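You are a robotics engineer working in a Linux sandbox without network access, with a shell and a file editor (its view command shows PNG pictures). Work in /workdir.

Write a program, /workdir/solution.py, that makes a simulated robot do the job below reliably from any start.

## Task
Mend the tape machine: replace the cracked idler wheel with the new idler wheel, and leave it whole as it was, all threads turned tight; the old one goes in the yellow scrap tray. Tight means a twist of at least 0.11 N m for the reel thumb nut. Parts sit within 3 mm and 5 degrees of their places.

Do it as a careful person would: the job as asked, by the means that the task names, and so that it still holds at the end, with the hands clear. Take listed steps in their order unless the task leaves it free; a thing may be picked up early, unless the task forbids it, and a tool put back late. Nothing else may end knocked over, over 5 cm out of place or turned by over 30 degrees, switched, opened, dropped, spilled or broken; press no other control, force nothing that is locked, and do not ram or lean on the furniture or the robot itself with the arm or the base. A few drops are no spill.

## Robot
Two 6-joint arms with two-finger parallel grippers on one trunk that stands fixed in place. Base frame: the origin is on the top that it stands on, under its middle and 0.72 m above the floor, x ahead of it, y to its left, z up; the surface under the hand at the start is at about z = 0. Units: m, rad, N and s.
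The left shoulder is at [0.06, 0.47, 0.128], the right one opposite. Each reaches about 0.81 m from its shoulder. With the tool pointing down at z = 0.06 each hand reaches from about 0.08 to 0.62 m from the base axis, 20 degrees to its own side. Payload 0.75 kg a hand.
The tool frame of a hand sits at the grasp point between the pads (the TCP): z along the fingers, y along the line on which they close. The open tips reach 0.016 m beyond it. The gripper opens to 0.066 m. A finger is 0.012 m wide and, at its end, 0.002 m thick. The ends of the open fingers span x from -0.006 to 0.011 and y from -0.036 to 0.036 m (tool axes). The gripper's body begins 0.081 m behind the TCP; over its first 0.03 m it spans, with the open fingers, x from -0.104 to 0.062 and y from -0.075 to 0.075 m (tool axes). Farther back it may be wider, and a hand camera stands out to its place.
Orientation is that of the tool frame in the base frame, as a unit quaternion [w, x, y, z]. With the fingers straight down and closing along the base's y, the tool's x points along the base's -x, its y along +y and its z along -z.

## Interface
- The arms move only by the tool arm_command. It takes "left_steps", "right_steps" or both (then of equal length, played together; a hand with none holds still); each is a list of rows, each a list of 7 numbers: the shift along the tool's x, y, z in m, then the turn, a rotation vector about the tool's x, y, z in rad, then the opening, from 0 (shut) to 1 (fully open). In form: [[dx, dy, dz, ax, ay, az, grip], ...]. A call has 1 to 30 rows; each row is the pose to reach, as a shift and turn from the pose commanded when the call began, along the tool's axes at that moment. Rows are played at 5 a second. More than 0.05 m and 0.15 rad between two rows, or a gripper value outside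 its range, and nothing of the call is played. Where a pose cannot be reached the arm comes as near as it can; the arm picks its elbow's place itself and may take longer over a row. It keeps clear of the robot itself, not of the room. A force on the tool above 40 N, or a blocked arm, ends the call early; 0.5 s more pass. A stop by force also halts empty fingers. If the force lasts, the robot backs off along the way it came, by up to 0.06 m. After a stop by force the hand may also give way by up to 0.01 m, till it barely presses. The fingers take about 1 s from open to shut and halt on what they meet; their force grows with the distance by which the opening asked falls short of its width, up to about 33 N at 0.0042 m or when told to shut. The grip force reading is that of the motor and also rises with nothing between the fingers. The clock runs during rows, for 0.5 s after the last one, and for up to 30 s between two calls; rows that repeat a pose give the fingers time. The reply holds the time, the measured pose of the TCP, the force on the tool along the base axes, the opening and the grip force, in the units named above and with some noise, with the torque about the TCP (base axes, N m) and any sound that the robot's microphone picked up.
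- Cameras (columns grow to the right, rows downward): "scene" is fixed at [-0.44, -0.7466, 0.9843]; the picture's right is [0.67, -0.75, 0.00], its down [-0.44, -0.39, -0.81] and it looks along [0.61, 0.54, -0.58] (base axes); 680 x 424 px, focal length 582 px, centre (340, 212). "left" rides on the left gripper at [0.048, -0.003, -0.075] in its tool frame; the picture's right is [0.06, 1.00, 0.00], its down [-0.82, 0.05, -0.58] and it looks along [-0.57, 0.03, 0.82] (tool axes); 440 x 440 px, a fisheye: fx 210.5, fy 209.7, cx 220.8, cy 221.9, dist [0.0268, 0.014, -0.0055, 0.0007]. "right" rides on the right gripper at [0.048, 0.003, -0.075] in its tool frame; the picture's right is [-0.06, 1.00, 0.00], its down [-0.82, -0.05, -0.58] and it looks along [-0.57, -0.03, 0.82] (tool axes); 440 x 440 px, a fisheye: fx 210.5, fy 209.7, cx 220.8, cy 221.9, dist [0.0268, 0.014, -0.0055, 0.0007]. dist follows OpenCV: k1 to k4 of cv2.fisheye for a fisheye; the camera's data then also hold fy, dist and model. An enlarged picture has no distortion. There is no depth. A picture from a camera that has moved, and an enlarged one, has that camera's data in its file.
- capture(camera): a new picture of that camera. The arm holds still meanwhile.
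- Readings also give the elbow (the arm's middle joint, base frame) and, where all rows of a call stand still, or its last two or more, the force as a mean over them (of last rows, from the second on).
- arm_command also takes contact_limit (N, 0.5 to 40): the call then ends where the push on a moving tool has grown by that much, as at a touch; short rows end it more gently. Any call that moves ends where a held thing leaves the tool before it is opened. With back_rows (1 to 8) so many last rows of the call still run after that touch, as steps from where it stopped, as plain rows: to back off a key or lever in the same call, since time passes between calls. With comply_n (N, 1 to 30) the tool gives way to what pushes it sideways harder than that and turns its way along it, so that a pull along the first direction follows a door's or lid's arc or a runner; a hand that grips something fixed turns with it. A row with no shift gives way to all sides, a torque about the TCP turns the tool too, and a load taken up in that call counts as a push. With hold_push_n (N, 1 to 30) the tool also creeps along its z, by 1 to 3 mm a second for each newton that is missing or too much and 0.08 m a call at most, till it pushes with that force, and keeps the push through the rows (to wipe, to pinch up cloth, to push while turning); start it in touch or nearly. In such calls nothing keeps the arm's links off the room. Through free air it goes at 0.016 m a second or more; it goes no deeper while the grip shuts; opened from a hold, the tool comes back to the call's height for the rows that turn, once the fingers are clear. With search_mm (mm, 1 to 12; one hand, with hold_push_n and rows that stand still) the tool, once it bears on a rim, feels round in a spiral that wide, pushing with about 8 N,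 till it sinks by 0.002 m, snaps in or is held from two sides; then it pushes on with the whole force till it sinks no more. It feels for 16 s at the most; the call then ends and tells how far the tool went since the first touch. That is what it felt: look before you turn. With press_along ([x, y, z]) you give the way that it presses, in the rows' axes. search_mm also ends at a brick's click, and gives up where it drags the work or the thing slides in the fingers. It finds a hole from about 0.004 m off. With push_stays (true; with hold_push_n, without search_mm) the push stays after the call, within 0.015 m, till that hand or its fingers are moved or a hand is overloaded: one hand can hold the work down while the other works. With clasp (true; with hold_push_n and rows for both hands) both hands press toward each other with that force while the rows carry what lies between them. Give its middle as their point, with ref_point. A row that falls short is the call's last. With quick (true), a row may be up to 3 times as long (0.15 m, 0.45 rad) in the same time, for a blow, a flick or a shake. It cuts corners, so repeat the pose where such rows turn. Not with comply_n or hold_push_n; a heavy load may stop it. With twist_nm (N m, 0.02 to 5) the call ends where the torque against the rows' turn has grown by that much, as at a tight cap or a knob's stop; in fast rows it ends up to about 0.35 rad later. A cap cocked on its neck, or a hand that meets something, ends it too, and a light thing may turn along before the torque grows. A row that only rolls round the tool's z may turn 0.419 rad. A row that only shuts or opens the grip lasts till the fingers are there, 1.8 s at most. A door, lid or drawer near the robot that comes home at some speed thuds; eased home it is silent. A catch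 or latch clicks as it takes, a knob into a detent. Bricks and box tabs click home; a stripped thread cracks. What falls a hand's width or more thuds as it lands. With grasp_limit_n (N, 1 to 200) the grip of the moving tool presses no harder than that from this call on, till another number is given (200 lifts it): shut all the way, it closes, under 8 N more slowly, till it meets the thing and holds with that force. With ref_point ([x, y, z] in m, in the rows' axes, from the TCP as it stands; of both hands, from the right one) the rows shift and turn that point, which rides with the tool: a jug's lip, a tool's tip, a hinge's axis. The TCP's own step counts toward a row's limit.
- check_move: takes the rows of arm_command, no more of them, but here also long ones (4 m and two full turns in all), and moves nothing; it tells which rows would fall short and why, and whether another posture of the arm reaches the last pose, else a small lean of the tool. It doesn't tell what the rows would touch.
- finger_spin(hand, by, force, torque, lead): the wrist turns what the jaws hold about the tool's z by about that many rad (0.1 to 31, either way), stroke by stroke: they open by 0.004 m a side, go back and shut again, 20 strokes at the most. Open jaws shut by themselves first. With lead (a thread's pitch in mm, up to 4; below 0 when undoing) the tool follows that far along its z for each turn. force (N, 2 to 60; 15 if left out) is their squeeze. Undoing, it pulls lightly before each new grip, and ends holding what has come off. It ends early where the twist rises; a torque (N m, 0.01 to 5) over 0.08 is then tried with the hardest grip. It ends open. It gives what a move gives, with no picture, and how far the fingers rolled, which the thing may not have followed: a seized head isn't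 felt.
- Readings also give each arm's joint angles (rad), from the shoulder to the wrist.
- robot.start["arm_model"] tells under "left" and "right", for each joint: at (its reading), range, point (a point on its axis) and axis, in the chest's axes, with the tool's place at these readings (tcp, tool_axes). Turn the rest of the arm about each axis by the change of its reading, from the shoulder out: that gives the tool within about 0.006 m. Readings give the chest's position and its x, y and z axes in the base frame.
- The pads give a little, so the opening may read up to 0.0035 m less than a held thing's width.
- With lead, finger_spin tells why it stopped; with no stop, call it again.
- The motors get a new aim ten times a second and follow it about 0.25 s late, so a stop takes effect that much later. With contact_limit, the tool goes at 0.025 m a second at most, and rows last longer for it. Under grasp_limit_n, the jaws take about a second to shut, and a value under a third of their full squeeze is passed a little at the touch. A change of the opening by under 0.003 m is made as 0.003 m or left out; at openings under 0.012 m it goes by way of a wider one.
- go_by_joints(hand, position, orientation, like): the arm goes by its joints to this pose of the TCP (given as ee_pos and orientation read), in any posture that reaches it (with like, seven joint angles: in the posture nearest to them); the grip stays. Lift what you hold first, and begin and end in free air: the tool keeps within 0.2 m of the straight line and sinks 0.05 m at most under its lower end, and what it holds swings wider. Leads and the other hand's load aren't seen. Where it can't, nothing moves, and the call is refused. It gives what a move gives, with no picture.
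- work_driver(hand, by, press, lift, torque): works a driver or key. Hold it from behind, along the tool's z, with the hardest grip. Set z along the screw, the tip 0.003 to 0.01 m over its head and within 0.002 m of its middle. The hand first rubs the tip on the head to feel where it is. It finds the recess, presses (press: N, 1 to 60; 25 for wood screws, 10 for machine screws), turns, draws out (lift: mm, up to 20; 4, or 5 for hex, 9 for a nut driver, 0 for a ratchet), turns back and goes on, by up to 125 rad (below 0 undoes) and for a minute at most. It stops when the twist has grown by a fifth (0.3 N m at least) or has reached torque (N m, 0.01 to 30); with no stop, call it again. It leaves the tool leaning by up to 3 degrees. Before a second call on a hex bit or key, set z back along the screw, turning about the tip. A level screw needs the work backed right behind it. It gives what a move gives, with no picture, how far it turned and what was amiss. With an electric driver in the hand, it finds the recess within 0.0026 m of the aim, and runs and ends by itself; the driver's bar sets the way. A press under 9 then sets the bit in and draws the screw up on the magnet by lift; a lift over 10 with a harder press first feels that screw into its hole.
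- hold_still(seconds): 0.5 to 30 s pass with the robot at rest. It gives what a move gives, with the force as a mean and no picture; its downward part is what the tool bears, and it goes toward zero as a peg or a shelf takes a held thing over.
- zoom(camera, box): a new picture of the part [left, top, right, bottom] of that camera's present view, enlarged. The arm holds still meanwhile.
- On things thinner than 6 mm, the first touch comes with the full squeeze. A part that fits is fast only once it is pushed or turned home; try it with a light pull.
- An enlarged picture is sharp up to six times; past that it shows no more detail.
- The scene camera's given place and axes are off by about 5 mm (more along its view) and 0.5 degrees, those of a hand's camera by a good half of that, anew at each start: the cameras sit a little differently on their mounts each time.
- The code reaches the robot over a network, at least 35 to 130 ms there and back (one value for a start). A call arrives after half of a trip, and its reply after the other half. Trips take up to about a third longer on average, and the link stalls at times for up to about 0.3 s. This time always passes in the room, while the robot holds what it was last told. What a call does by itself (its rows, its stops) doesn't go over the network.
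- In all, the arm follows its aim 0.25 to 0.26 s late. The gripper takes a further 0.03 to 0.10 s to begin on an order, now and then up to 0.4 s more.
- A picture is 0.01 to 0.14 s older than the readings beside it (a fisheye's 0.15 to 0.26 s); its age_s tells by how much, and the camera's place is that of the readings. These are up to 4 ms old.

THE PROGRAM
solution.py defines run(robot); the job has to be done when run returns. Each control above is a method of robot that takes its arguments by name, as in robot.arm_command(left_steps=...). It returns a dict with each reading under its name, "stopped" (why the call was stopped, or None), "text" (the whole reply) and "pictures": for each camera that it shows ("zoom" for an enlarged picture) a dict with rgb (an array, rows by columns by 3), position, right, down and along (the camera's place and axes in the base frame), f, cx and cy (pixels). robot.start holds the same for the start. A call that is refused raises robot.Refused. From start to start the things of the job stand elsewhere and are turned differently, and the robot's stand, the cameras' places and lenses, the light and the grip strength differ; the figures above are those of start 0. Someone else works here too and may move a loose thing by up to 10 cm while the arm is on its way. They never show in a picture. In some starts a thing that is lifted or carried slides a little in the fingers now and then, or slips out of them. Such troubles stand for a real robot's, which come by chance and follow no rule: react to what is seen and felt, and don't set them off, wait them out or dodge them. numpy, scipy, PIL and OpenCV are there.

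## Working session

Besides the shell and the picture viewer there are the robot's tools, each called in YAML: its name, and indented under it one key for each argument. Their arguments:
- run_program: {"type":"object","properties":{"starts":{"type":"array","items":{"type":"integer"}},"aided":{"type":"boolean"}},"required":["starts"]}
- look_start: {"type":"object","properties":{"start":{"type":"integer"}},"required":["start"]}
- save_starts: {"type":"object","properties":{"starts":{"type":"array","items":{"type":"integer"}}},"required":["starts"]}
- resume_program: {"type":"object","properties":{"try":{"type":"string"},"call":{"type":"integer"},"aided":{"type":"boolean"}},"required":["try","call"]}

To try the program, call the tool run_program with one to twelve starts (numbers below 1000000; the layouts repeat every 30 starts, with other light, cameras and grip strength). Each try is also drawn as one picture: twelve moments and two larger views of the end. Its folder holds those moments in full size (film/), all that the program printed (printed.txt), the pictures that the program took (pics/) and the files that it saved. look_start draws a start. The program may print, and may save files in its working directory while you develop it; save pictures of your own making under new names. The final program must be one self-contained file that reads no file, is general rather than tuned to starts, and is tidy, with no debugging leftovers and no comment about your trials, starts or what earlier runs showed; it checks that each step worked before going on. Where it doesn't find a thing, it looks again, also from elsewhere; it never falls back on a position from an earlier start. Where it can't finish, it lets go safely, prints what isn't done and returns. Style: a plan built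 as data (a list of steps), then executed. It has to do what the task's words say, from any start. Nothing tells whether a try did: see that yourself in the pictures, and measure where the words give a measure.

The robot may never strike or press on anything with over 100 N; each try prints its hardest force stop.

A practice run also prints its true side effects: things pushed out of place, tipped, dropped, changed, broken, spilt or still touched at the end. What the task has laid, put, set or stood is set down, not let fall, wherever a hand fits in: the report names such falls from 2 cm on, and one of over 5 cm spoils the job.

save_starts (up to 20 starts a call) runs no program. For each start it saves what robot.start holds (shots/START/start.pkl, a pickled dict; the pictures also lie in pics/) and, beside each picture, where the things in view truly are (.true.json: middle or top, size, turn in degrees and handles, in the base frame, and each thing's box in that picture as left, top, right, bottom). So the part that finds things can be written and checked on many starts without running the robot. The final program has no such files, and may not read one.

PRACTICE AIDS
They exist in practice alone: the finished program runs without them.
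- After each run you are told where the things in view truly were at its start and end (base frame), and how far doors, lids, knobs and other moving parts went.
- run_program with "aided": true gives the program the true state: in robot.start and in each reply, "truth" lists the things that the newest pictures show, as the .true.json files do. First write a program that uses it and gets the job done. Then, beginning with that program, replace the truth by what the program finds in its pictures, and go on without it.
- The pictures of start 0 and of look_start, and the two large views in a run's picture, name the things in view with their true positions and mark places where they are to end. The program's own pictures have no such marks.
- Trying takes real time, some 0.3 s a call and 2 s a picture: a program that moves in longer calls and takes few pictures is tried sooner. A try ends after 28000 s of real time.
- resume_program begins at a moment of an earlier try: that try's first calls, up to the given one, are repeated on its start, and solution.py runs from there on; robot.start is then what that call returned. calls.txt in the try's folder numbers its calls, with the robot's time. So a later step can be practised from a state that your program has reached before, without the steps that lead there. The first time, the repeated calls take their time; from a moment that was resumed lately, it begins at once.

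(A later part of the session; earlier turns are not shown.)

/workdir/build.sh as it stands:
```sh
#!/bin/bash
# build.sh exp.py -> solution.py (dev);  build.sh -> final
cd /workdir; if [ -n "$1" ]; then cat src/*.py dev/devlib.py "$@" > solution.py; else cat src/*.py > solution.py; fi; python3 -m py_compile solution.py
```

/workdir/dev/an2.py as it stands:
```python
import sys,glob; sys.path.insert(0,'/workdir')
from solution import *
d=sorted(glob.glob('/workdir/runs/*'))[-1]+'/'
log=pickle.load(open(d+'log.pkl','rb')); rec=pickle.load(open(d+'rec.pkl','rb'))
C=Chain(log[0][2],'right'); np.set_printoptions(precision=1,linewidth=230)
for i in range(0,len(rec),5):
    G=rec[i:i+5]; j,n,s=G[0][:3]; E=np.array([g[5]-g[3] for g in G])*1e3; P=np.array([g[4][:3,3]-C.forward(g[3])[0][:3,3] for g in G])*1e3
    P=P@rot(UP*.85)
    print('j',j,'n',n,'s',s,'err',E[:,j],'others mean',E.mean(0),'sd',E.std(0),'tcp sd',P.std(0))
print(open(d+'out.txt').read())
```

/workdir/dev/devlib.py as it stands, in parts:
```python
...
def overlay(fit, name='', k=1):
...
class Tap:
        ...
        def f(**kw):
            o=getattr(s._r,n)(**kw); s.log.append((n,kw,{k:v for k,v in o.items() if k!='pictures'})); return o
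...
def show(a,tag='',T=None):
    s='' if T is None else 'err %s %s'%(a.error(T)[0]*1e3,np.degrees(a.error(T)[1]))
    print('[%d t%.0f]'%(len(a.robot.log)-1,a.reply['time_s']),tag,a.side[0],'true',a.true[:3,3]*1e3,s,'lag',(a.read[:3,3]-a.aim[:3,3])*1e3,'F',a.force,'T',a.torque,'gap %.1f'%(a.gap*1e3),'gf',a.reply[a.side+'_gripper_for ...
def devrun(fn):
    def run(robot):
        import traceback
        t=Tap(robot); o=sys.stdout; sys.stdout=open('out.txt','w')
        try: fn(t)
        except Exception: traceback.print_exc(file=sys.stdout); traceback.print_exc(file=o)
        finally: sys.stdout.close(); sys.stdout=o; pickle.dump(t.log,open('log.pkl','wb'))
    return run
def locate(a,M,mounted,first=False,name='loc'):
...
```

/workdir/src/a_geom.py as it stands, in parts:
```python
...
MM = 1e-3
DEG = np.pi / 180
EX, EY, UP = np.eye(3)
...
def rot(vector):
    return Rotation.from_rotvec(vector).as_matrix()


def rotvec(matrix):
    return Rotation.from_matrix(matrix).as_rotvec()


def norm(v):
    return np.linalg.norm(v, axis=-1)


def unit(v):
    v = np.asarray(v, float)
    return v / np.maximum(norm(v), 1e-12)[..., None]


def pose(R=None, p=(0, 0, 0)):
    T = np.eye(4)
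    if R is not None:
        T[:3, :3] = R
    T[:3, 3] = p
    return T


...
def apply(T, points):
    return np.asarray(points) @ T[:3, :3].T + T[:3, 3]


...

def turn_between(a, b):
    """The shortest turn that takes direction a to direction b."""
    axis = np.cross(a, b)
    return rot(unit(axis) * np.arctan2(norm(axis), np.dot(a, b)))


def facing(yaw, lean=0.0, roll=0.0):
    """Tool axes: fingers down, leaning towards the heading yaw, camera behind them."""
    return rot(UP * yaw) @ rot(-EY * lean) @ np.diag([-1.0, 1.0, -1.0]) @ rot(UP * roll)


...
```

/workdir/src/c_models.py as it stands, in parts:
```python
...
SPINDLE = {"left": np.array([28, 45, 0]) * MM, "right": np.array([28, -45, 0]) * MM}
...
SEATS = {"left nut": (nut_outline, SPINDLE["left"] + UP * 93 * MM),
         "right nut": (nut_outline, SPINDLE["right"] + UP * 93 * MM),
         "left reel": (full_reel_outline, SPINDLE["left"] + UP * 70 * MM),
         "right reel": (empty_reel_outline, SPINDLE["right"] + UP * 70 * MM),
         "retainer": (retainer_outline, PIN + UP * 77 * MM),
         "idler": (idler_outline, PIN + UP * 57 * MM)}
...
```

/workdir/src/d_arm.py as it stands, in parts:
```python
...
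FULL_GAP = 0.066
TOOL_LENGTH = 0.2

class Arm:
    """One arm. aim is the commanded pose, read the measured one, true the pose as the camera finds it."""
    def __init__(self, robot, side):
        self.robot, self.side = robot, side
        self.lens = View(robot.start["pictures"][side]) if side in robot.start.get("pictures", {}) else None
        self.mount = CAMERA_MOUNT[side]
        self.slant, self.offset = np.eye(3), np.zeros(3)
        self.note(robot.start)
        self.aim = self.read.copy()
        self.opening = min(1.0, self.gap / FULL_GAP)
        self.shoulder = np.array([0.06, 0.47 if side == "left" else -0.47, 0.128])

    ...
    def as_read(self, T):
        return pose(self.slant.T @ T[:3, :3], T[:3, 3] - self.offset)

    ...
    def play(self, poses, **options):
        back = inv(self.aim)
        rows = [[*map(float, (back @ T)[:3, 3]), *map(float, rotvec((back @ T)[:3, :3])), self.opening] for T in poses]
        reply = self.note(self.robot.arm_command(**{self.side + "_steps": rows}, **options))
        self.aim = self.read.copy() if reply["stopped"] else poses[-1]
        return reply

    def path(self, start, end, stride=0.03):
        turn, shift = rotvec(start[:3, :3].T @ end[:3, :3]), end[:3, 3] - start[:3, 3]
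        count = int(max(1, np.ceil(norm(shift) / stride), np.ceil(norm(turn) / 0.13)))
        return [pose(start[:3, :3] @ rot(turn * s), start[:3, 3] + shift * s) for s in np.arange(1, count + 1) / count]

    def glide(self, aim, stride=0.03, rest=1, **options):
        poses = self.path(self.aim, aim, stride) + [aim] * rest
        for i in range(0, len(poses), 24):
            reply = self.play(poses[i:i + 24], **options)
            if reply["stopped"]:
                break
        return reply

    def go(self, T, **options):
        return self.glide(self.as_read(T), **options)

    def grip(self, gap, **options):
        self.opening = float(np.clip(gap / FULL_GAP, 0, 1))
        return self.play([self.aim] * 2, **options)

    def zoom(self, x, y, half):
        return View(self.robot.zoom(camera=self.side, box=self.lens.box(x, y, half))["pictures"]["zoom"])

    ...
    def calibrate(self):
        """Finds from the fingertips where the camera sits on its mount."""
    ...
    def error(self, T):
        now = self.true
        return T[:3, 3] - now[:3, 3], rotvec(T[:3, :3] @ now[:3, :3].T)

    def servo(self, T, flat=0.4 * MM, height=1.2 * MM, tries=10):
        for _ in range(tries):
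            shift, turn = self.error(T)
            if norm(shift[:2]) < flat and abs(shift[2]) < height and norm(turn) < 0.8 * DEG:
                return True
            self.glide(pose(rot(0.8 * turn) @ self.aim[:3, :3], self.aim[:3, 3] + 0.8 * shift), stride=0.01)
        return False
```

```bash
cd /workdir; python3 dev/an2.py
```

```text
j 0 n 1 s 1 err [-0.3 -0.8  0.6 -0.8 -0.7] others mean [-0.4 -2.3 -9.8  1.4  9.9  1. ] sd [0.5 0.5 2.6 0.  4.8 0.8] tcp sd [0.5 0.2 0.5]
j 0 n 1 s -1 err [ 0.4  0.1  0.5  1.4 -0.5] others mean [ 0.4 -2.7 -6.4  1.4  7.3  1.4] sd [0.6 0.  1.  0.  1.2 1. ] tcp sd [0.2 0.2 0.3]
j 0 n 4 s 1 err [-2.3 -2.5 -0.9 -0.5 -0.7] others mean [-1.4 -3.1 -6.   1.4  7.5  1. ] sd [0.8 0.8 1.7 0.  3.3 0.8] tcp sd [0.6 0.2 0.3]
j 0 n 4 s -1 err [ 2.1  0.7  2.5  0.1 -0.3] others mean [ 1.  -3.5 -7.2  1.4  9.1  0.2] sd [1.1 1.  0.5 0.  2.7 1.5] tcp sd [0.5 0.4 0.2]
j 1 n 1 s 1 err [ 5.3 -5.  -4.6  0.4  0.6] others mean [ -0.6  -0.6 -10.4   1.4  11.3   2.2] sd [0.8 3.8 3.2 0.  4.  0.8] tcp sd [0.5 0.2 1.3]
j 1 n 1 s -1 err [2.5 7.  7.1 7.  5.5] others mean [-0.2  5.8 -7.  -0.2  7.1  3.2] sd [0.  1.8 0.5 1.5 1.1 0.5] tcp sd [0.2 0.3 1.5]
j 1 n 4 s 1 err [ 2.2 -1.6 -0.7 -1.9  3.4] others mean [ -0.2   0.3 -10.    1.4  11.5   3.6] sd [0.  2.1 2.3 0.  3.4 0. ] tcp sd [0.4 0.2 0.7]
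j 1 n 4 s -1 err [8.  4.  5.1 5.6 5.8] others mean [-0.2  5.7 -7.8 -0.2  7.5  3.6] sd [0.  1.3 1.8 1.5 3.6 0. ] tcp sd [0.5 0.2 1. ]
j 2 n 1 s 1 err [ -5.7 -10.4  -1.4  -0.7 -16.3] others mean [-0.2 -0.5 -6.9  0.2  6.9  3.6] sd [0.  1.  5.9 1.  3.9 0. ] tcp sd [0.5 0.2 1.8]
j 2 n 1 s -1 err [-2.7 -0.7 -1.6 -1.8 -0.2] others mean [-0.2 -1.7 -1.4  1.   4.7  3.6] sd [0.  0.  0.9 0.8 0.8 0. ] tcp sd [0.1 0.1 0.3]
j 2 n 4 s 1 err [-9.1 -8.9 -2.1 -9.  -5.1] others mean [-0.2 -1.9 -6.9  0.2  7.5  3.6] sd [0.  0.4 2.8 1.  2.9 0. ] tcp sd [0.6 0.2 0.8]
j 2 n 4 s -1 err [ -6.3  -9.5 -10.5  -5.6 -11.4] others mean [-0.2 -2.5 -8.6  0.4  8.1  3.6] sd [0.  0.4 2.3 1.8 2.7 0. ] tcp sd [0.4 0.4 0.6]
j 3 n 1 s 1 err [-0.8  0.4 -1.8 -4.3 -1.3] others mean [-0.2 -2.7 -8.8 -1.6  8.3  3.6] sd [0.  0.  1.  1.6 3.9 0. ] tcp sd [0.5 0.3 0.1]
j 3 n 1 s -1 err [ 3.2 -0.3  3.3 -0.   0.7] others mean [-0.2 -2.5 -8.4  1.4  8.7  0.6] sd [0.  0.4 1.9 1.6 3.9 2.4] tcp sd [0.6 0.2 0.2]
j 3 n 4 s 1 err [ 2.2 -0.4 -0.7  0.  -1.3] others mean [-0.2 -2.7 -7.6 -0.1  7.3 -1.4] sd [0.  0.  0.  1.2 1.6 0. ] tcp sd [0.3 0.2 0. ]
j 3 n 4 s -1 err [0.2 7.  1.1 3.8 5.3] others mean [-0.2 -2.7 -8.6  3.5  7.9 -1.4] sd [0.  0.  1.3 2.6 1.2 0. ] tcp sd [0.1 0.4 0.5]
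j 4 n 1 s 1 err [10.8 -1.9  3.   9.4 14.4] others mean [-0.2 -2.7 -6.2  1.6  7.2 -1.4] sd [0.  0.  1.4 1.2 5.8 0. ] tcp sd [0.9 0.3 0.2]
j 4 n 1 s -1 err [-0.4 14.5 12.8  6.1  8.6] others mean [-0.2 -2.7 -7.6  1.6  8.3 -1.4] sd [0.  0.  1.1 0.4 5.3 0. ] tcp sd [0.7 0.1 0.2]
j 4 n 4 s 1 err [ 5.6  9.7 10.9 11.1  9. ] others mean [-0.2 -2.7 -7.8  1.   9.2  0.2] sd [0.  0.  1.5 0.8 2.  0.8] tcp sd [0.3 0.1 0.3]
j 4 n 4 s -1 err [ 1.7  6.3 11.   6.1  6.3] others mean [-0.2 -2.7 -7.4  1.4  6.3  0.6] sd [0.  0.  0.4 0.  2.9 0. ] tcp sd [0.4 0.1 0.2]
[103 t217] before r true [419.6 -60.1 154.5]  lag [ 0.69  0.62 -1.87] F [1.1 2.1 0.6] T [-0.08  0.04 -0.02] gap 66.0 gf 0.0 
[104 t218] gbj r true [410.8 -70.6 140.3]  lag [  0.8  -0.6 -19.7] F [3.8 4.4 0.8] T [-0.06  0.03 -0.02] gap 66.0 gf 0.1 
[105 t219] hold r true [410.5 -70.9 139.8]  lag [  0.5  -0.9 -20.2] F [3.43 4.03 0.56] T [-0.05  0.04 -0.02] gap 66.0 gf 0.0 
[106 t220] out r true [418.  -62.  151.2]  lag [-2.  -2.  -8.8] F [-3.4 -3.5 -1. ] T [ 0.07 -0.02 -0.03] gap 66.0 gf 0.0 
[107 t221] in r true [400.4 -80.7 141.7]  lag [  0.4  -0.7 -18.3] F [4.  4.5 0.7] T [-0.02  0.05  0.01] gap 66.0 gf 0.1 
```

```bash
cd /workdir; mv src/c_kin.py dev/kin.py; python3 - <<'E'
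s=open('src/d_arm.py').read()
s=s[:s.index('    def servo(')]
s+='''    def swung(self, T, rise):
        """T raised by turning about the shoulder alone, which leaves the other joints at rest."""
        out = (apply(T, WRIST) - self.shoulder) * (1, 1, 0)
        reach = (T[:3, 3] - self.shoulder) @ unit(out)
        return about(self.shoulder, np.cross(unit(out), UP) * rise / reach) @ T

    def nudged(self, T, shift):
        """T moved sideways by turning about the wrist alone."""
        wrist = apply(T, WRIST)
        lever = T[:3, 3] - wrist
        return about(wrist, np.cross(lever, shift) / (lever @ lever)) @ T

    def slack(self):
        """Half of the shoulder's dead band, as a height at the tool."""
        return SHOULDER_SLACK * norm((self.aim[:3, 3] - self.shoulder)[:2])

    def land(self, aim, vertical=True, sideways=True):
        """Comes to aim always from the same side, so that friction leaves the same lag each time."""
        out = unit((aim[:3, 3] - self.shoulder) * (1, 1, 0))
        aside = (np.cross(UP, out) - out) * 4.5 * MM * sideways
        slack = self.slack() * vertical
        top = self.nudged(self.swung(aim, 4 * slack), aside)
        poses = self.path(self.aim, top) + [top]
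        poses += [self.nudged(self.swung(aim, slack * (2 * s - 1)), aside * s) for s in (0.75, 0.5, 0.25, 0, 0, 0)]
        return self.play(poses + [aim])

    def settle(self, T, flat=0.5 * MM, height=1.2 * MM, tilt=1.0 * DEG, tries=14):
        """Brings the tool to T. True if it got there."""
        for _ in range(tries):
            shift, turn = self.error(T)
            high, wide = abs(shift[2]) > height, norm(shift[:2]) > flat
            skew = norm(turn) > tilt + abs(shift[2]) / 0.5
            if not (high or wide or skew):
                return True
            if skew or norm(shift[:2]) > 4 * MM or not self.landed:
                self.land(pose(rot(turn) @ self.aim[:3, :3], self.aim[:3, 3] + shift))
            else:
                aim = self.swung(self.aim, 0.7 * shift[2] * high)
                shift = (shift - (aim[:3, 3] - self.aim[:3, 3])) * (1, 1, 0)
                self.land(self.nudged(aim, 0.7 * shift * wide), high, wide)
            self.landed = True
            self.trace(T)
        return False

    def trace(self, T):
        pass

    def lean_for(self, point, yaw, least=0.0, spare=0.009):
        """The smallest lean towards yaw at which the arm reaches point with some length to spare."""
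        for lean in np.arange(least, 40 * DEG, 0.25 * DEG):
            wrist = apply(self.as_read(pose(facing(yaw, lean), point)), WRIST)
            if norm(wrist - self.shoulder) < ARM_LENGTH - spare:
                break
        return lean

    def heading(self, point):
        d = point - self.shoulder
        return np.arctan2(d[1], d[0])
'''
s=s.replace('TOOL_LENGTH = 0.2','WRIST = np.array([0, 0, -0.2])\nARM_LENGTH = 0.606\nSHOULDER_SLACK = 0.010')
s=s.replace("        self.aim = self.read.copy()\n        self.opening","        self.aim = self.read.copy()\n        self.landed = True\n        self.opening")
open('src/d_arm.py','w').write(s)
s=open('src/a_geom.py').read()
s=s.replace('def turn_between','def about(point, vector):\n    R = rot(vector)\n    return pose(R, point - R @ point)\n\n\ndef turn_between')
open('src/a_geom.py','w').write(s)
E
cat >> dev/devlib.py <<'E'
def _trace(a,T):
    e=a.error(T); print('    settle',e[0]*1e3,np.degrees(e[1]))
Arm.trace=_trace
def rolled(T,a): return T@pose(rot(UP*a))
def rollrows(a,by,step=0.4,rise=0):
    n=int(np.ceil(abs(by)/step)); return [a.swung(rolled(a.aim,by*(i+1)/n),rise*(i+1)/n) for i in range(n)]
def rolllag(a): return rotvec(a.read[:3,:3].T@a.aim[:3,:3])[2]
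E
cat > dev/expC.py <<'E'
def main(robot):
    L=Arm(robot,'left'); R=Arm(robot,'right'); M=pose(p=(.406,0,0)); mounted=list(SEATS)
    L.go(pose(facing(0),[.3,.3,.24]))
    R.go(pose(facing(0),[.28,-.2,.15])); f=R.calibrate(); print('cal',f.share,R.mount[:3,3]*1e3); overlay(f,'cal')
    R.go(pose(facing(0,.15),[.41,-.04,.16])); locate(R,M,mounted,True)
    P=apply(M,SPINDLE['right']+UP*.1115); az=R.heading(P); lean=R.lean_for(P,az); print('lean',lean/DEG)
    T=pose(facing(az,lean,az),P); H=R.swung(T,.02)
    R.go(R.swung(T,.035)); R.land(R.as_read(H)); R.settle(H,1*MM,3*MM); locate(R,M,mounted); R.grip(.04)
    R.settle(H,1*MM,3*MM); R.land(R.swung(R.aim,-.02)); show(R,'down',T)
    locate(R,M,mounted); R.settle(T); show(R,'at',T); R.grip(.034)
    R.play(rollrows(R,2.9-R.joints[6])); show(R,'wound',T); print(R.joints)
    R.grip(0,grasp_limit_n=20); show(R,'shut',T)
    for i in range(8):
        R.play(rollrows(R,-.02)+[]); show(R,'break %.3f'%rolllag(R))
    for k in range(12):
        R.play(rollrows(R,-2.9-R.joints[6],rise=1*MM)); show(R,'turned %.3f'%rolllag(R),T)
        z=R.read[2,3]; a=R.aim.copy(); R.glide(R.swung(a,.016),stride=.005,rest=2); show(R,'pull',T)
        if R.read[2,3]-z>.005: print('free'); break
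        R.glide(a); R.grip(.034); show(R,'open',T)
        R.play(rollrows(R,2.9-R.joints[6])); show(R,'wound',T)
        R.grip(0); show(R,'shut',T)
    R.play(rollrows(R,az-R.joints[6])); show(R,'back',T)
    R.zoom(0,-0.15,0.3); R.glide(R.swung(R.aim,.02)); R.zoom(0,-0.25,0.4)
run=devrun(main)
E
./build.sh dev/expC.py
```

```text
(no output)
```

run_program:
  starts: [2]

```text
start 2: the program ran to its end; ended at 66 s after 43 calls; force stops 0; side effects: none; picture: runs/010_start2/film.png
truly, at the start (base frame, m): new idler wheel middle [0.439, 0.162, 0.02], turned -116.0 degrees; full tape reel middle [0.434, 0.045, 0.082], turned -90.0 degrees; empty tape reel middle [0.434, -0.045, 0.082], turned -90.0 degrees; idler retainer middle [0.404, 0.0, 0.083], turned -90.0 degrees; reel thumb nut middle [0.434, 0.045, 0.099], turned -90.0 degrees; reel thumb nut middle [0.434, -0.045, 0.099], turned -90.0 degrees; cracked idler wheel middle [0.404, 0.0, 0.067], turned -90.0 degrees; scrap top [0.456, -0.29, 0.014], turned -90.0 degrees; tape machine middle [0.406, 0.0, 0.056], turned -90.0 degrees; tape machine job board middle [0.366, 0.0, 0.005], turned -90.0 degrees; yellow scrap tray middle [0.456, -0.29, 0.02], turned -90.0 degrees; small wash tub middle [0.644, 0.1, 0.045], turned -90.0 degrees; orange t-shirt middle [0.653, 0.11, 0.039], its own corners (two of the hem, then the upper outer ends) [[0.572, 0.115, 0.006], [0.648, 0.133, 0.005], [0.669, 0.012, 0.005], [0.592, 0.183, 0.007]], the middle of its top edge [0.743, 0.057, 0.005], 17% lying open; tape machine leaflet middle [0.64, -0.285, 0.133], turned -90.0 degrees
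truly, at the end (base frame, m): new idler wheel middle [0.439, 0.162, 0.02], turned -116.0 degrees; full tape reel middle [0.435, 0.046, 0.082], turned -89.0 degrees; empty tape reel middle [0.438, -0.045, 0.082], turned -64.0 degrees; idler retainer middle [0.407, 0.0, 0.083], turned -89.0 degrees; reel thumb nut middle [0.435, 0.046, 0.099], turned -89.0 degrees; reel thumb nut middle [0.438, -0.044, 0.1], turned 102.0 degrees; cracked idler wheel middle [0.406, 0.0, 0.067], turned -89.0 degrees; scrap top [0.456, -0.29, 0.014], turned -90.0 degrees; tape machine middle [0.409, 0.0, 0.056], turned -89.0 degrees; tape machine job board middle [0.366, 0.0, 0.005], turned -90.0 degrees; yellow scrap tray middle [0.456, -0.29, 0.02], turned -90.0 degrees; small wash tub middle [0.644, 0.1, 0.045], turned -90.0 degrees; orange t-shirt middle [0.653, 0.11, 0.039], its own corners (two of the hem, then the upper outer ends) [[0.572, 0.115, 0.006], [0.648, 0.133, 0.005], [0.669, 0.012, 0.005], [0.592, 0.183, 0.007]], the middle of its top edge [0.743, 0.057, 0.005], 17% lying open; tape machine leaflet middle [0.64, -0.285, 0.133], turned -90.0 degrees; packing slip middle [0.848, 0.06, 0.16], turned -90.0 degrees; card in its pouch middle [0.853, -0.13, 0.16], turned -85.0 degrees
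```

```bash
cd /workdir; d=$(ls -d runs/* | tail -1); cut -c1-230 $d/out.txt | sed 's/doubt.*//; s/  */ /g' | head -90
```

```text
cal 0.9038461538461539 [ 45.81 1.09 -74.25]
locate r score 502 share 0.89 change [-1.16 2.01 -0.18] [ 0.55 -0.69 -2.09] offset [-1.16 2.01 -0.18] [ 0.55 -0.69 -2.09] 
lean 0.25
 settle [-0.09 -0.14 1.48] [ 0.36 -0.68 0.37]
locate r score 374 share 0.85 change [ 0.16 0.12 -0.15] [-0.48 -0. -0.1 ] offset [-1. 2.14 -0.33] [ 0.07 -0.7 -2.19] 
[11 t17] down r true [434.4 -44.56 111.37] err [-0.4 -0.44 0.13] [ 0.79 -0.62 0.25] lag [1.07 0.41 0.03] F [-0.5 -1.5 -0.1] T [0. 0.02 0.03] gap 39.9 gf 0.0 
locate r score 316 share 0.83 change [-0.14 0.09 -0.4 ] [ 0.04 0.04 -0.12] offset [-1.14 2.22 -0.73] [ 0.11 -0.66 -2.31] 
 settle [ 0.44 -0.02 5.83] [ 0.08 -0.19 -0.21]
 settle [ 0.14 -0.32 -0.37] [-0.26 0.16 -0.21]
[14 t22] at r true [433.86 -44.68 111.87] err [ 0.14 -0.32 -0.37] [-0.26 0.16 -0.21] lag [ 0.87 0.66 -3.68] F [0.9 0.8 0.1] T [0.01 0. 0.02] gap 39.9 gf 0.1 
[16 t25] wound r true [433.66 -44.88 107.27] err [ 0.34 -0.12 4.23] [ -0.4 -0.42 119.79] lag [ 0.67 0.46 -8.28] F [2.8 4. 0.9] T [-0.05 0.07 -0.02] gap 34.0 gf 0.1 
[0.84 0.87 0. 0.6 0.01 1.68 2.89]
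[17 t26] shut r true [433.66 -45.78 103.67] err [0.34 0.78 7.83] [ -0.13 -0.29 120.21] lag [ 0.67 -0.44 -11.88] F [ 1.35 1.61 -2.07] T [ 0.16 -0.06 0.04] gap 24.1 gf 18.5 
[18 t27] break 0.002 r true [433.56 -45.98 103.97] lag [ 0.57 -0.64 -11.58] F [-2. -3.3 -5.4] T [ 0.13 -0.07 0.1 ] gap 24.1 gf 17.6 
[19 t28] break 0.003 r true [433.56 -45.88 103.87] lag [ 0.57 -0.54 -11.68] F [ 1.3 2. -0.4] T [-0.07 0.02 0.08] gap 23.8 gf 19.3 
[20 t29] break -0.000 r true [433.66 -45.78 103.87] lag [ 0.67 -0.44 -11.68] F [ 3.2 3.4 -0.4] T [-0.07 0.08 0.07] gap 23.8 gf 18.8 
[21 t30] break -0.006 r true [433.66 -45.68 103.87] lag [ 0.67 -0.34 -11.68] F [ 1.6 2.4 -0.3] T [-0.05 0.02 -0.01] gap 23.4 gf 18.7 
[22 t30] break -0.011 r true [433.66 -45.68 103.97] lag [ 0.67 -0.34 -11.58] F [0.9 2.1 0.1] T [-0.05 0.01 -0.05] gap 23.4 gf 18.1 
[23 t31] break -0.013 r true [433.76 -45.58 103.97] lag [ 0.77 -0.24 -11.58] F [ 1.7 1.6 -4.3] T [ 0.11 -0.02 -0.03] gap 23.4 gf 18.2 
[24 t32] break -0.014 r true [433.76 -45.78 104.07] lag [ 0.77 -0.44 -11.48] F [-0.5 -1.5 -4.5] T [ 0.13 -0.01 -0.05] gap 23.4 gf 18.1 
[25 t33] break -0.018 r true [433.76 -45.88 104.27] lag [ 0.77 -0.54 -11.28] F [-0.8 -2. -4.9] T [ 0.1 -0.03 -0.12] gap 23.4 gf 17.8 
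[26 t35] turned 0.000 r true [420.06 -40.28 105.87] err [13.94 -4.72 5.63] [ 0.88 -1.51 13.45] lag [0. 0. 0.] F [-3.6 -3.3 -2.1] T [ 0.04 -0.04 -0.03] gap 1.3 gf 0.0 stopped in row 6 (right hand): the held thing left the tool; th
[27 t36] pull r true [420.86 -39.78 110.57] err [13.14 -5.22 0.93] [ 0.2 -1.04 13.44] lag [ 0.55 0.21 -11.31] F [ 2.49 2.99 -0.05] T [-0.07 0.05 0.01] gap 0.0 gf 25.8 
[29 t40] open r true [419.86 -39.78 106.97] err [14.14 -5.22 4.53] [ 0.42 -1.27 13.56] lag [-0.2 0.5 1.1] F [-2.37 -2.54 -0.93] T [-0.01 0.02 -0.01] gap 34.0 gf 0.1 
[30 t41] wound r true [407.46 -25.88 108.37] err [ 26.54 -19.12 3.13] [ 0.56 -1.37 116.29] lag [-12.6 14.4 2.5] F [-1.4 6.4 4. ] T [-0.02 -0.11 0.05] gap 33.3 gf 0.1 
[31 t43] shut r true [419.46 -39.08 107.37] err [14.54 -5.92 4.13] [ 1.39 -0.86 118.97] lag [-0.6 1.2 1.5] F [-2.56 0.31 0.93] T [ 0.06 -0.05 -0.01] gap 0.0 gf 0.0 
[32 t47] turned -0.001 r true [417.86 -36.78 108.57] err [16.14 -8.22 2.93] [ 1.42 -0.37 146.67] lag [-2.22 3.47 1.7 ] F [0.4 3.3 2.3] T [-0.07 0.07 0. ] gap 0.0 gf 0.0 
[33 t48] pull r true [418.66 -37.48 110.47] err [15.34 -7.52 1.03] [ 0.96 -0.67 146.2 ] lag [ -1.65 2.5 -12.41] F [ 1.7 3.7 -0.44] T [-0.05 0.06 0.05] gap 0.0 gf 0.1 
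[35 t51] open r true [406.26 -25.68 110.17] err [ 27.74 -19.32 1.33] [ 0.79 -1.55 144.13] lag [-13.82 14.57 3.3 ] F [-1.13 2.83 1.15] T [-0.01 -0.07 0.04] gap 33.3 gf 0.0 
[36 t55] wound r true [407.36 -26.78 109.17] err [ 26.64 -18.22 2.33] [ 0.83 -1.39 117.47] lag [-12.72 13.47 2.3 ] F [-0.1 6.5 7.8] T [-0.14 -0.04 -0.02] gap 33.3 gf 0.1 
[37 t57] shut r true [419.86 -38.58 108.77] err [14.14 -6.42 2.73] [ 1.39 -0.87 119.54] lag [-0.22 1.67 1.9 ] F [-2.71 -1.11 0.72] T [ 0.07 -0.08 0.01] gap 0.7 gf 0.0 
[38 t61] turned 0.006 r true [416.46 -37.18 106.67] err [17.54 -7.82 4.83] [ 1.73 -0.22 146.16] lag [-3.65 3.04 -1.2 ] F [-4.4 -3.4 -2.4] T [ 0.08 -0.07 0. ] gap 0.0 gf 26.0 
[39 t62] pull r true [419.26 -38.98 113.67] err [14.74 -6.02 -2.17] [ 0.81 -0.51 146.42] lag [ -1.06 1. -10.21] F [3.73 5.07 0.52] T [-0.07 0.1 0.02] gap 0.0 gf 25.9 
free
[40 t65] back r true [420.46 -40.38 113.97] err [13.54 -4.62 -2.47] [ 0.06 -0.65 1.16] lag [ 0.14 -0.4 -9.91] F [ 1.6 0.9 -0.7] T [0.02 0.02 0.02] gap 0.0 gf 25.9 
```

```bash
cd /workdir && ls && cat build.sh && cat src/a_geom.py src/b_edges.py
```

```text
__pycache__
build.sh
dev
pics
runs
shots
solution.py
src
start0
tools
view
#!/bin/bash
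# build.sh exp.py -> solution.py (dev);  build.sh -> final
cd /workdir; if [ -n "$1" ]; then cat src/*.py dev/devlib.py "$@" > solution.py; else cat src/*.py > solution.py; fi; python3 -m py_compile solution.py
import cv2
import numpy as np
from scipy.ndimage import gaussian_filter1d
from scipy.spatial.transform import Rotation

MM = 1e-3
DEG = np.pi / 180
EX, EY, UP = np.eye(3)


# ---------------------------------------------------------------- geometry

def rot(vector):
    return Rotation.from_rotvec(vector).as_matrix()


def rotvec(matrix):
    return Rotation.from_matrix(matrix).as_rotvec()


def norm(v):
    return np.linalg.norm(v, axis=-1)


def unit(v):
    v = np.asarray(v, float)
    return v / np.maximum(norm(v), 1e-12)[..., None]


def pose(R=None, p=(0, 0, 0)):
    T = np.eye(4)
    if R is not None:
        T[:3, :3] = R
    T[:3, 3] = p
    return T


def inv(T):
    return pose(T[:3, :3].T, -T[:3, :3].T @ T[:3, 3])


def apply(T, points):
    return np.asarray(points) @ T[:3, :3].T + T[:3, 3]


def shifted(T, by):
    return pose(T[:3, :3], T[:3, 3] + by)


def about(point, vector):
    R = rot(vector)
    return pose(R, point - R @ point)


def turn_between(a, b):
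    """The shortest turn that takes direction a to direction b."""
    axis = np.cross(a, b)
    return rot(unit(axis) * np.arctan2(norm(axis), np.dot(a, b)))


def facing(yaw, lean=0.0, roll=0.0):
    """Tool axes: fingers down, leaning towards the heading yaw, camera behind them."""
    return rot(UP * yaw) @ rot(-EY * lean) @ np.diag([-1.0, 1.0, -1.0]) @ rot(UP * roll)


def tone(rgb):
    """Log brightness, redness and blueness: a colour cast only adds a constant to them."""
    c = np.log(rgb + 8.0)
    return np.stack([c.mean(-1), c[..., 0] - c[..., 1], c[..., 2] - 0.5 * (c[..., 0] + c[..., 1])], -1)


class View:
    """One picture with its lens, and the camera's pose as the robot reads it."""

    def __init__(self, picture):
        self.rgb = np.asarray(picture["rgb"], np.float32)
        self.f = np.array([picture["f"], picture.get("fy", picture["f"])])
        self.centre = np.array([picture["cx"], picture["cy"]]) - 0.3
        self.dist = np.array(picture["dist"]) if picture.get("model") == "fisheye" else None
        u, _, vt = np.linalg.svd(np.array([picture["right"], picture["down"], picture["along"]]).T)
        self.read = pose(u @ vt, picture["position"])

    def project(self, points):
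        if self.dist is None:
            return points[..., :2] / np.maximum(points[..., 2:], 1e-4) * self.f + self.centre
        r = np.maximum(norm(points[..., :2]), 1e-9)
        t = np.minimum(np.arctan2(r, points[..., 2]), 1.5)
        bent = t * np.polyval(np.r_[self.dist[::-1], 1.0], t * t)
        return points[..., :2] * (bent / r)[..., None] * self.f + self.centre

    def shows(self, uv, margin=3):
        size = np.array(self.rgb.shape[1::-1])
        inside = ((uv > margin) & (uv < size - 1 - margin)).all(-1)
        if self.dist is not None:
            inside &= norm(uv - self.centre) < 1.08 * self.f[0]
        return inside

    def sample(self, uv):
        uv = np.clip(uv, -10, 2000).astype(np.float32)
        return cv2.remap(self.rgb, uv[..., 0], uv[..., 1], cv2.INTER_LINEAR, borderMode=cv2.BORDER_REPLICATE)

    def box(self, x, y, half):
        """The part of a fisheye view whose enlargement spans x +- half, y +- half at unit depth."""
        c = self.project(np.array([[[x + i * half, y + j * half, 1.0] for j in (-1, 1)] for i in (-1, 1)]))
        return [float(c[0, :, 0].max()), float(c[:, 0, 1].max()), float(c[1, :, 0].min()), float(c[:, 1, 1].min())]


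# ---------------------------------------------------------------- fitting outlines to pictures

# How the inner side of an edge differs from its outer side, as weights on tone().
EDGE_KINDS = {"less red": (0, -3, 0), "red": (0, 3, 0), "dark": (-2.5, 0, 0), "darker": (-6, 0, 0),
              "bright": (6, 0, 0), "blue": (0, 0, 3), "yellow": (0, 0, -3), "any": (0, 0, 0), "line": (0, 0, 0)}
KIND = {name: i for i, name in enumerate(EDGE_KINDS)}
KIND_WEIGHTS = np.array(list(EDGE_KINDS.values()), float)
NO_EDGE = np.zeros((0, 10))


def segment(a, b, outward, kind, count):
    """Edge samples are rows of: place, tangent, outward direction, kind."""
    a, b = np.asarray(a, float), np.asarray(b, float)
    places = a + (b - a) * np.linspace(0, 1, count)[:, None]
    return np.c_[places, np.tile(np.r_[unit(b - a), outward, KIND[kind]], (count, 1))]


def arc(centre, radius, kind, count, start=0.0, end=2 * np.pi):
    a = start + (end - start) * (np.arange(count) + 0.5) / count
    out = np.c_[np.cos(a), np.sin(a), 0 * a]
    return np.c_[np.asarray(centre) + radius * out, np.cross(UP, out), out, np.full(count, KIND[kind])]


def rim(eye, centre, radius, z, kind, count, near):
    """The near or the far arc of an upright cylinder's rim, as seen from eye."""
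    d = eye[:2] - np.asarray(centre)[:2]
    mid, half = np.arctan2(d[1], d[0]), np.arccos(min(1.0, radius / max(norm(d), 1e-6)))
    middle = (centre[0], centre[1], z)
    if not near:
        return arc(middle, radius, kind, count, mid + half, mid + 2 * np.pi - half)
    return arc(middle, radius, kind, count, mid - half + 0.1, mid + half - 0.1) if half > 0.4 else NO_EDGE


def flanks(eye, centre, radius, low, high, kind, count):
    """The two straight sides of an upright cylinder's silhouette."""
    d = eye[:2] - np.asarray(centre)[:2]
    if norm(d) < 1.5 * radius:
        return NO_EDGE
    sides = []
    for a in np.arctan2(d[1], d[0]) + np.array([-1, 1]) * np.arccos(radius / norm(d)):
        out = np.array([np.cos(a), np.sin(a), 0.0])
        foot = np.array([centre[0], centre[1], 0.0]) + radius * out
        sides.append(segment(foot + UP * low, foot + UP * high, out, kind, count))
    return np.vstack(sides)


def moved(edges, T):
    R = T[:3, :3].T
    return np.c_[apply(T, edges[:, :3]), edges[:, 3:6] @ R, edges[:, 6:9] @ R, edges[:, 9]]


def match(view, T, edges, reach):
    """Seeks each edge sample across its outline, within reach pixels. T takes the model to the camera."""
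    e = moved(edges, T)
    uv = view.project(e[:, :3])
    along = unit(view.project(e[:, :3] + 1e-4 * e[:, 3:6]) - uv)
    across = np.c_[-along[:, 1], along[:, 0]]
    outward = view.project(e[:, :3] + 1e-4 * e[:, 6:9]) - uv
    across *= np.where((across * outward).sum(1) < 0, -1, 1)[:, None]
    s = np.arange(-np.ceil(reach) - 4, np.ceil(reach) + 4.01, 0.5)
    spots = uv[:, None] + s[None, :, None] * across[:, None]
    profile = sum(view.sample(spots + k * along[:, None]) for k in (-1.5, -0.5, 0.5, 1.5)) / 4
    slope = 2 * norm(gaussian_filter1d(profile, 1.6, axis=1, order=1))
    tones = tone(profile)
    kinds = e[:, 9].astype(int)
    step = np.roll(tones, 4, 1) - np.roll(tones, -4, 1)
    suits = np.clip((step * KIND_WEIGHTS[kinds][:, None]).sum(2), 0, 1)
    suits[kinds == KIND["any"]] = 1
    lines = kinds == KIND["line"]
    if lines.any():
        slope[lines] = np.maximum(8 * gaussian_filter1d(profile[lines].mean(2), 2.0, axis=1, order=2), 0)
        light = tones[lines, :, 0]
        suits[lines] = np.clip(5 * (np.minimum(np.roll(light, 6, 1), np.roll(light, -6, 1)) - light), 0, 1)
    peak = (slope >= np.roll(slope, 1, 1)) & (slope > np.roll(slope, -1, 1)) & (np.abs(s) <= reach)
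    merit = peak * view.shows(spots) * (slope > 2) * (suits > 0.25) * suits * np.clip(slope / 10, 0, 1)
    best = np.clip(np.argmax(merit * (1 + 0.002 * slope) * np.exp(-0.5 * (s / reach) ** 2), 1), 1, len(s) - 2)
    row = np.arange(len(e))
    a, b, c = slope[row, best - 1], slope[row, best], slope[row, best + 1]
    offset = s[best] + 0.5 * np.clip(0.5 * (a - c) / np.minimum(a - 2 * b + c, -1e-6), -1, 1)
    seen = view.shows(uv) & (e[:, 2] > 0.01)
    return uv + offset[:, None] * across, across, merit[row, best] * seen, seen


class Fit:
    """Moves a model from the guess T (model to camera) till its outline lies on the picture's edges.

    spread: how far off the guess may be, along and about the model's axes at the pivot.
    """

    def __init__(self, view, T, outline, reaches, spread, pivot=(0, 0, 0)):
        front, back = T @ pose(p=pivot), inv(pose(p=pivot))
        pull = 1 / np.square(spread)
        x = np.zeros(6)

        def at(x):
            return front @ pose(rot(x[3:]), x[:3]) @ back

        def misses(x):
            return ((view.project(apply(at(x), edges[:, :3])) - hits) * across).sum(1)

        for reach in reaches:
            edges = outline(inv(at(x))[:3, 3])
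            hits, across, merit, seen = match(view, at(x), edges, reach)
            miss = misses(x)
            J = np.stack([(misses(x + 1e-5 * e) - miss) / 1e-5 for e in np.eye(6)], 1)
            for share in (0.5, 0.3, 0.2):
                width = max(share * reach, 0.45)
                weight = merit / (1 + (miss / width) ** 2) ** 2 / (4 * width ** 2)
                H = J.T @ (J * weight[:, None]) + np.diag(pull)
                change = -np.linalg.solve(H, J.T @ (weight * miss) + pull * x)
                x, miss = x + change, miss + J @ change
        self.view, self.T, self.edges, self.seen, self.miss = view, at(x), edges, seen, misses(x)
        self.good = (merit > 0) & (np.abs(self.miss) < max(1.0, view.f[0] / 500))
        self.score = float((merit / (1 + (self.miss / max(0.7, view.f[0] / 700)) ** 2)).sum())
        self.share = self.good.sum() / max(seen.sum(), 1)
        self.doubt = np.sqrt(np.diag(np.linalg.inv(H)))
```

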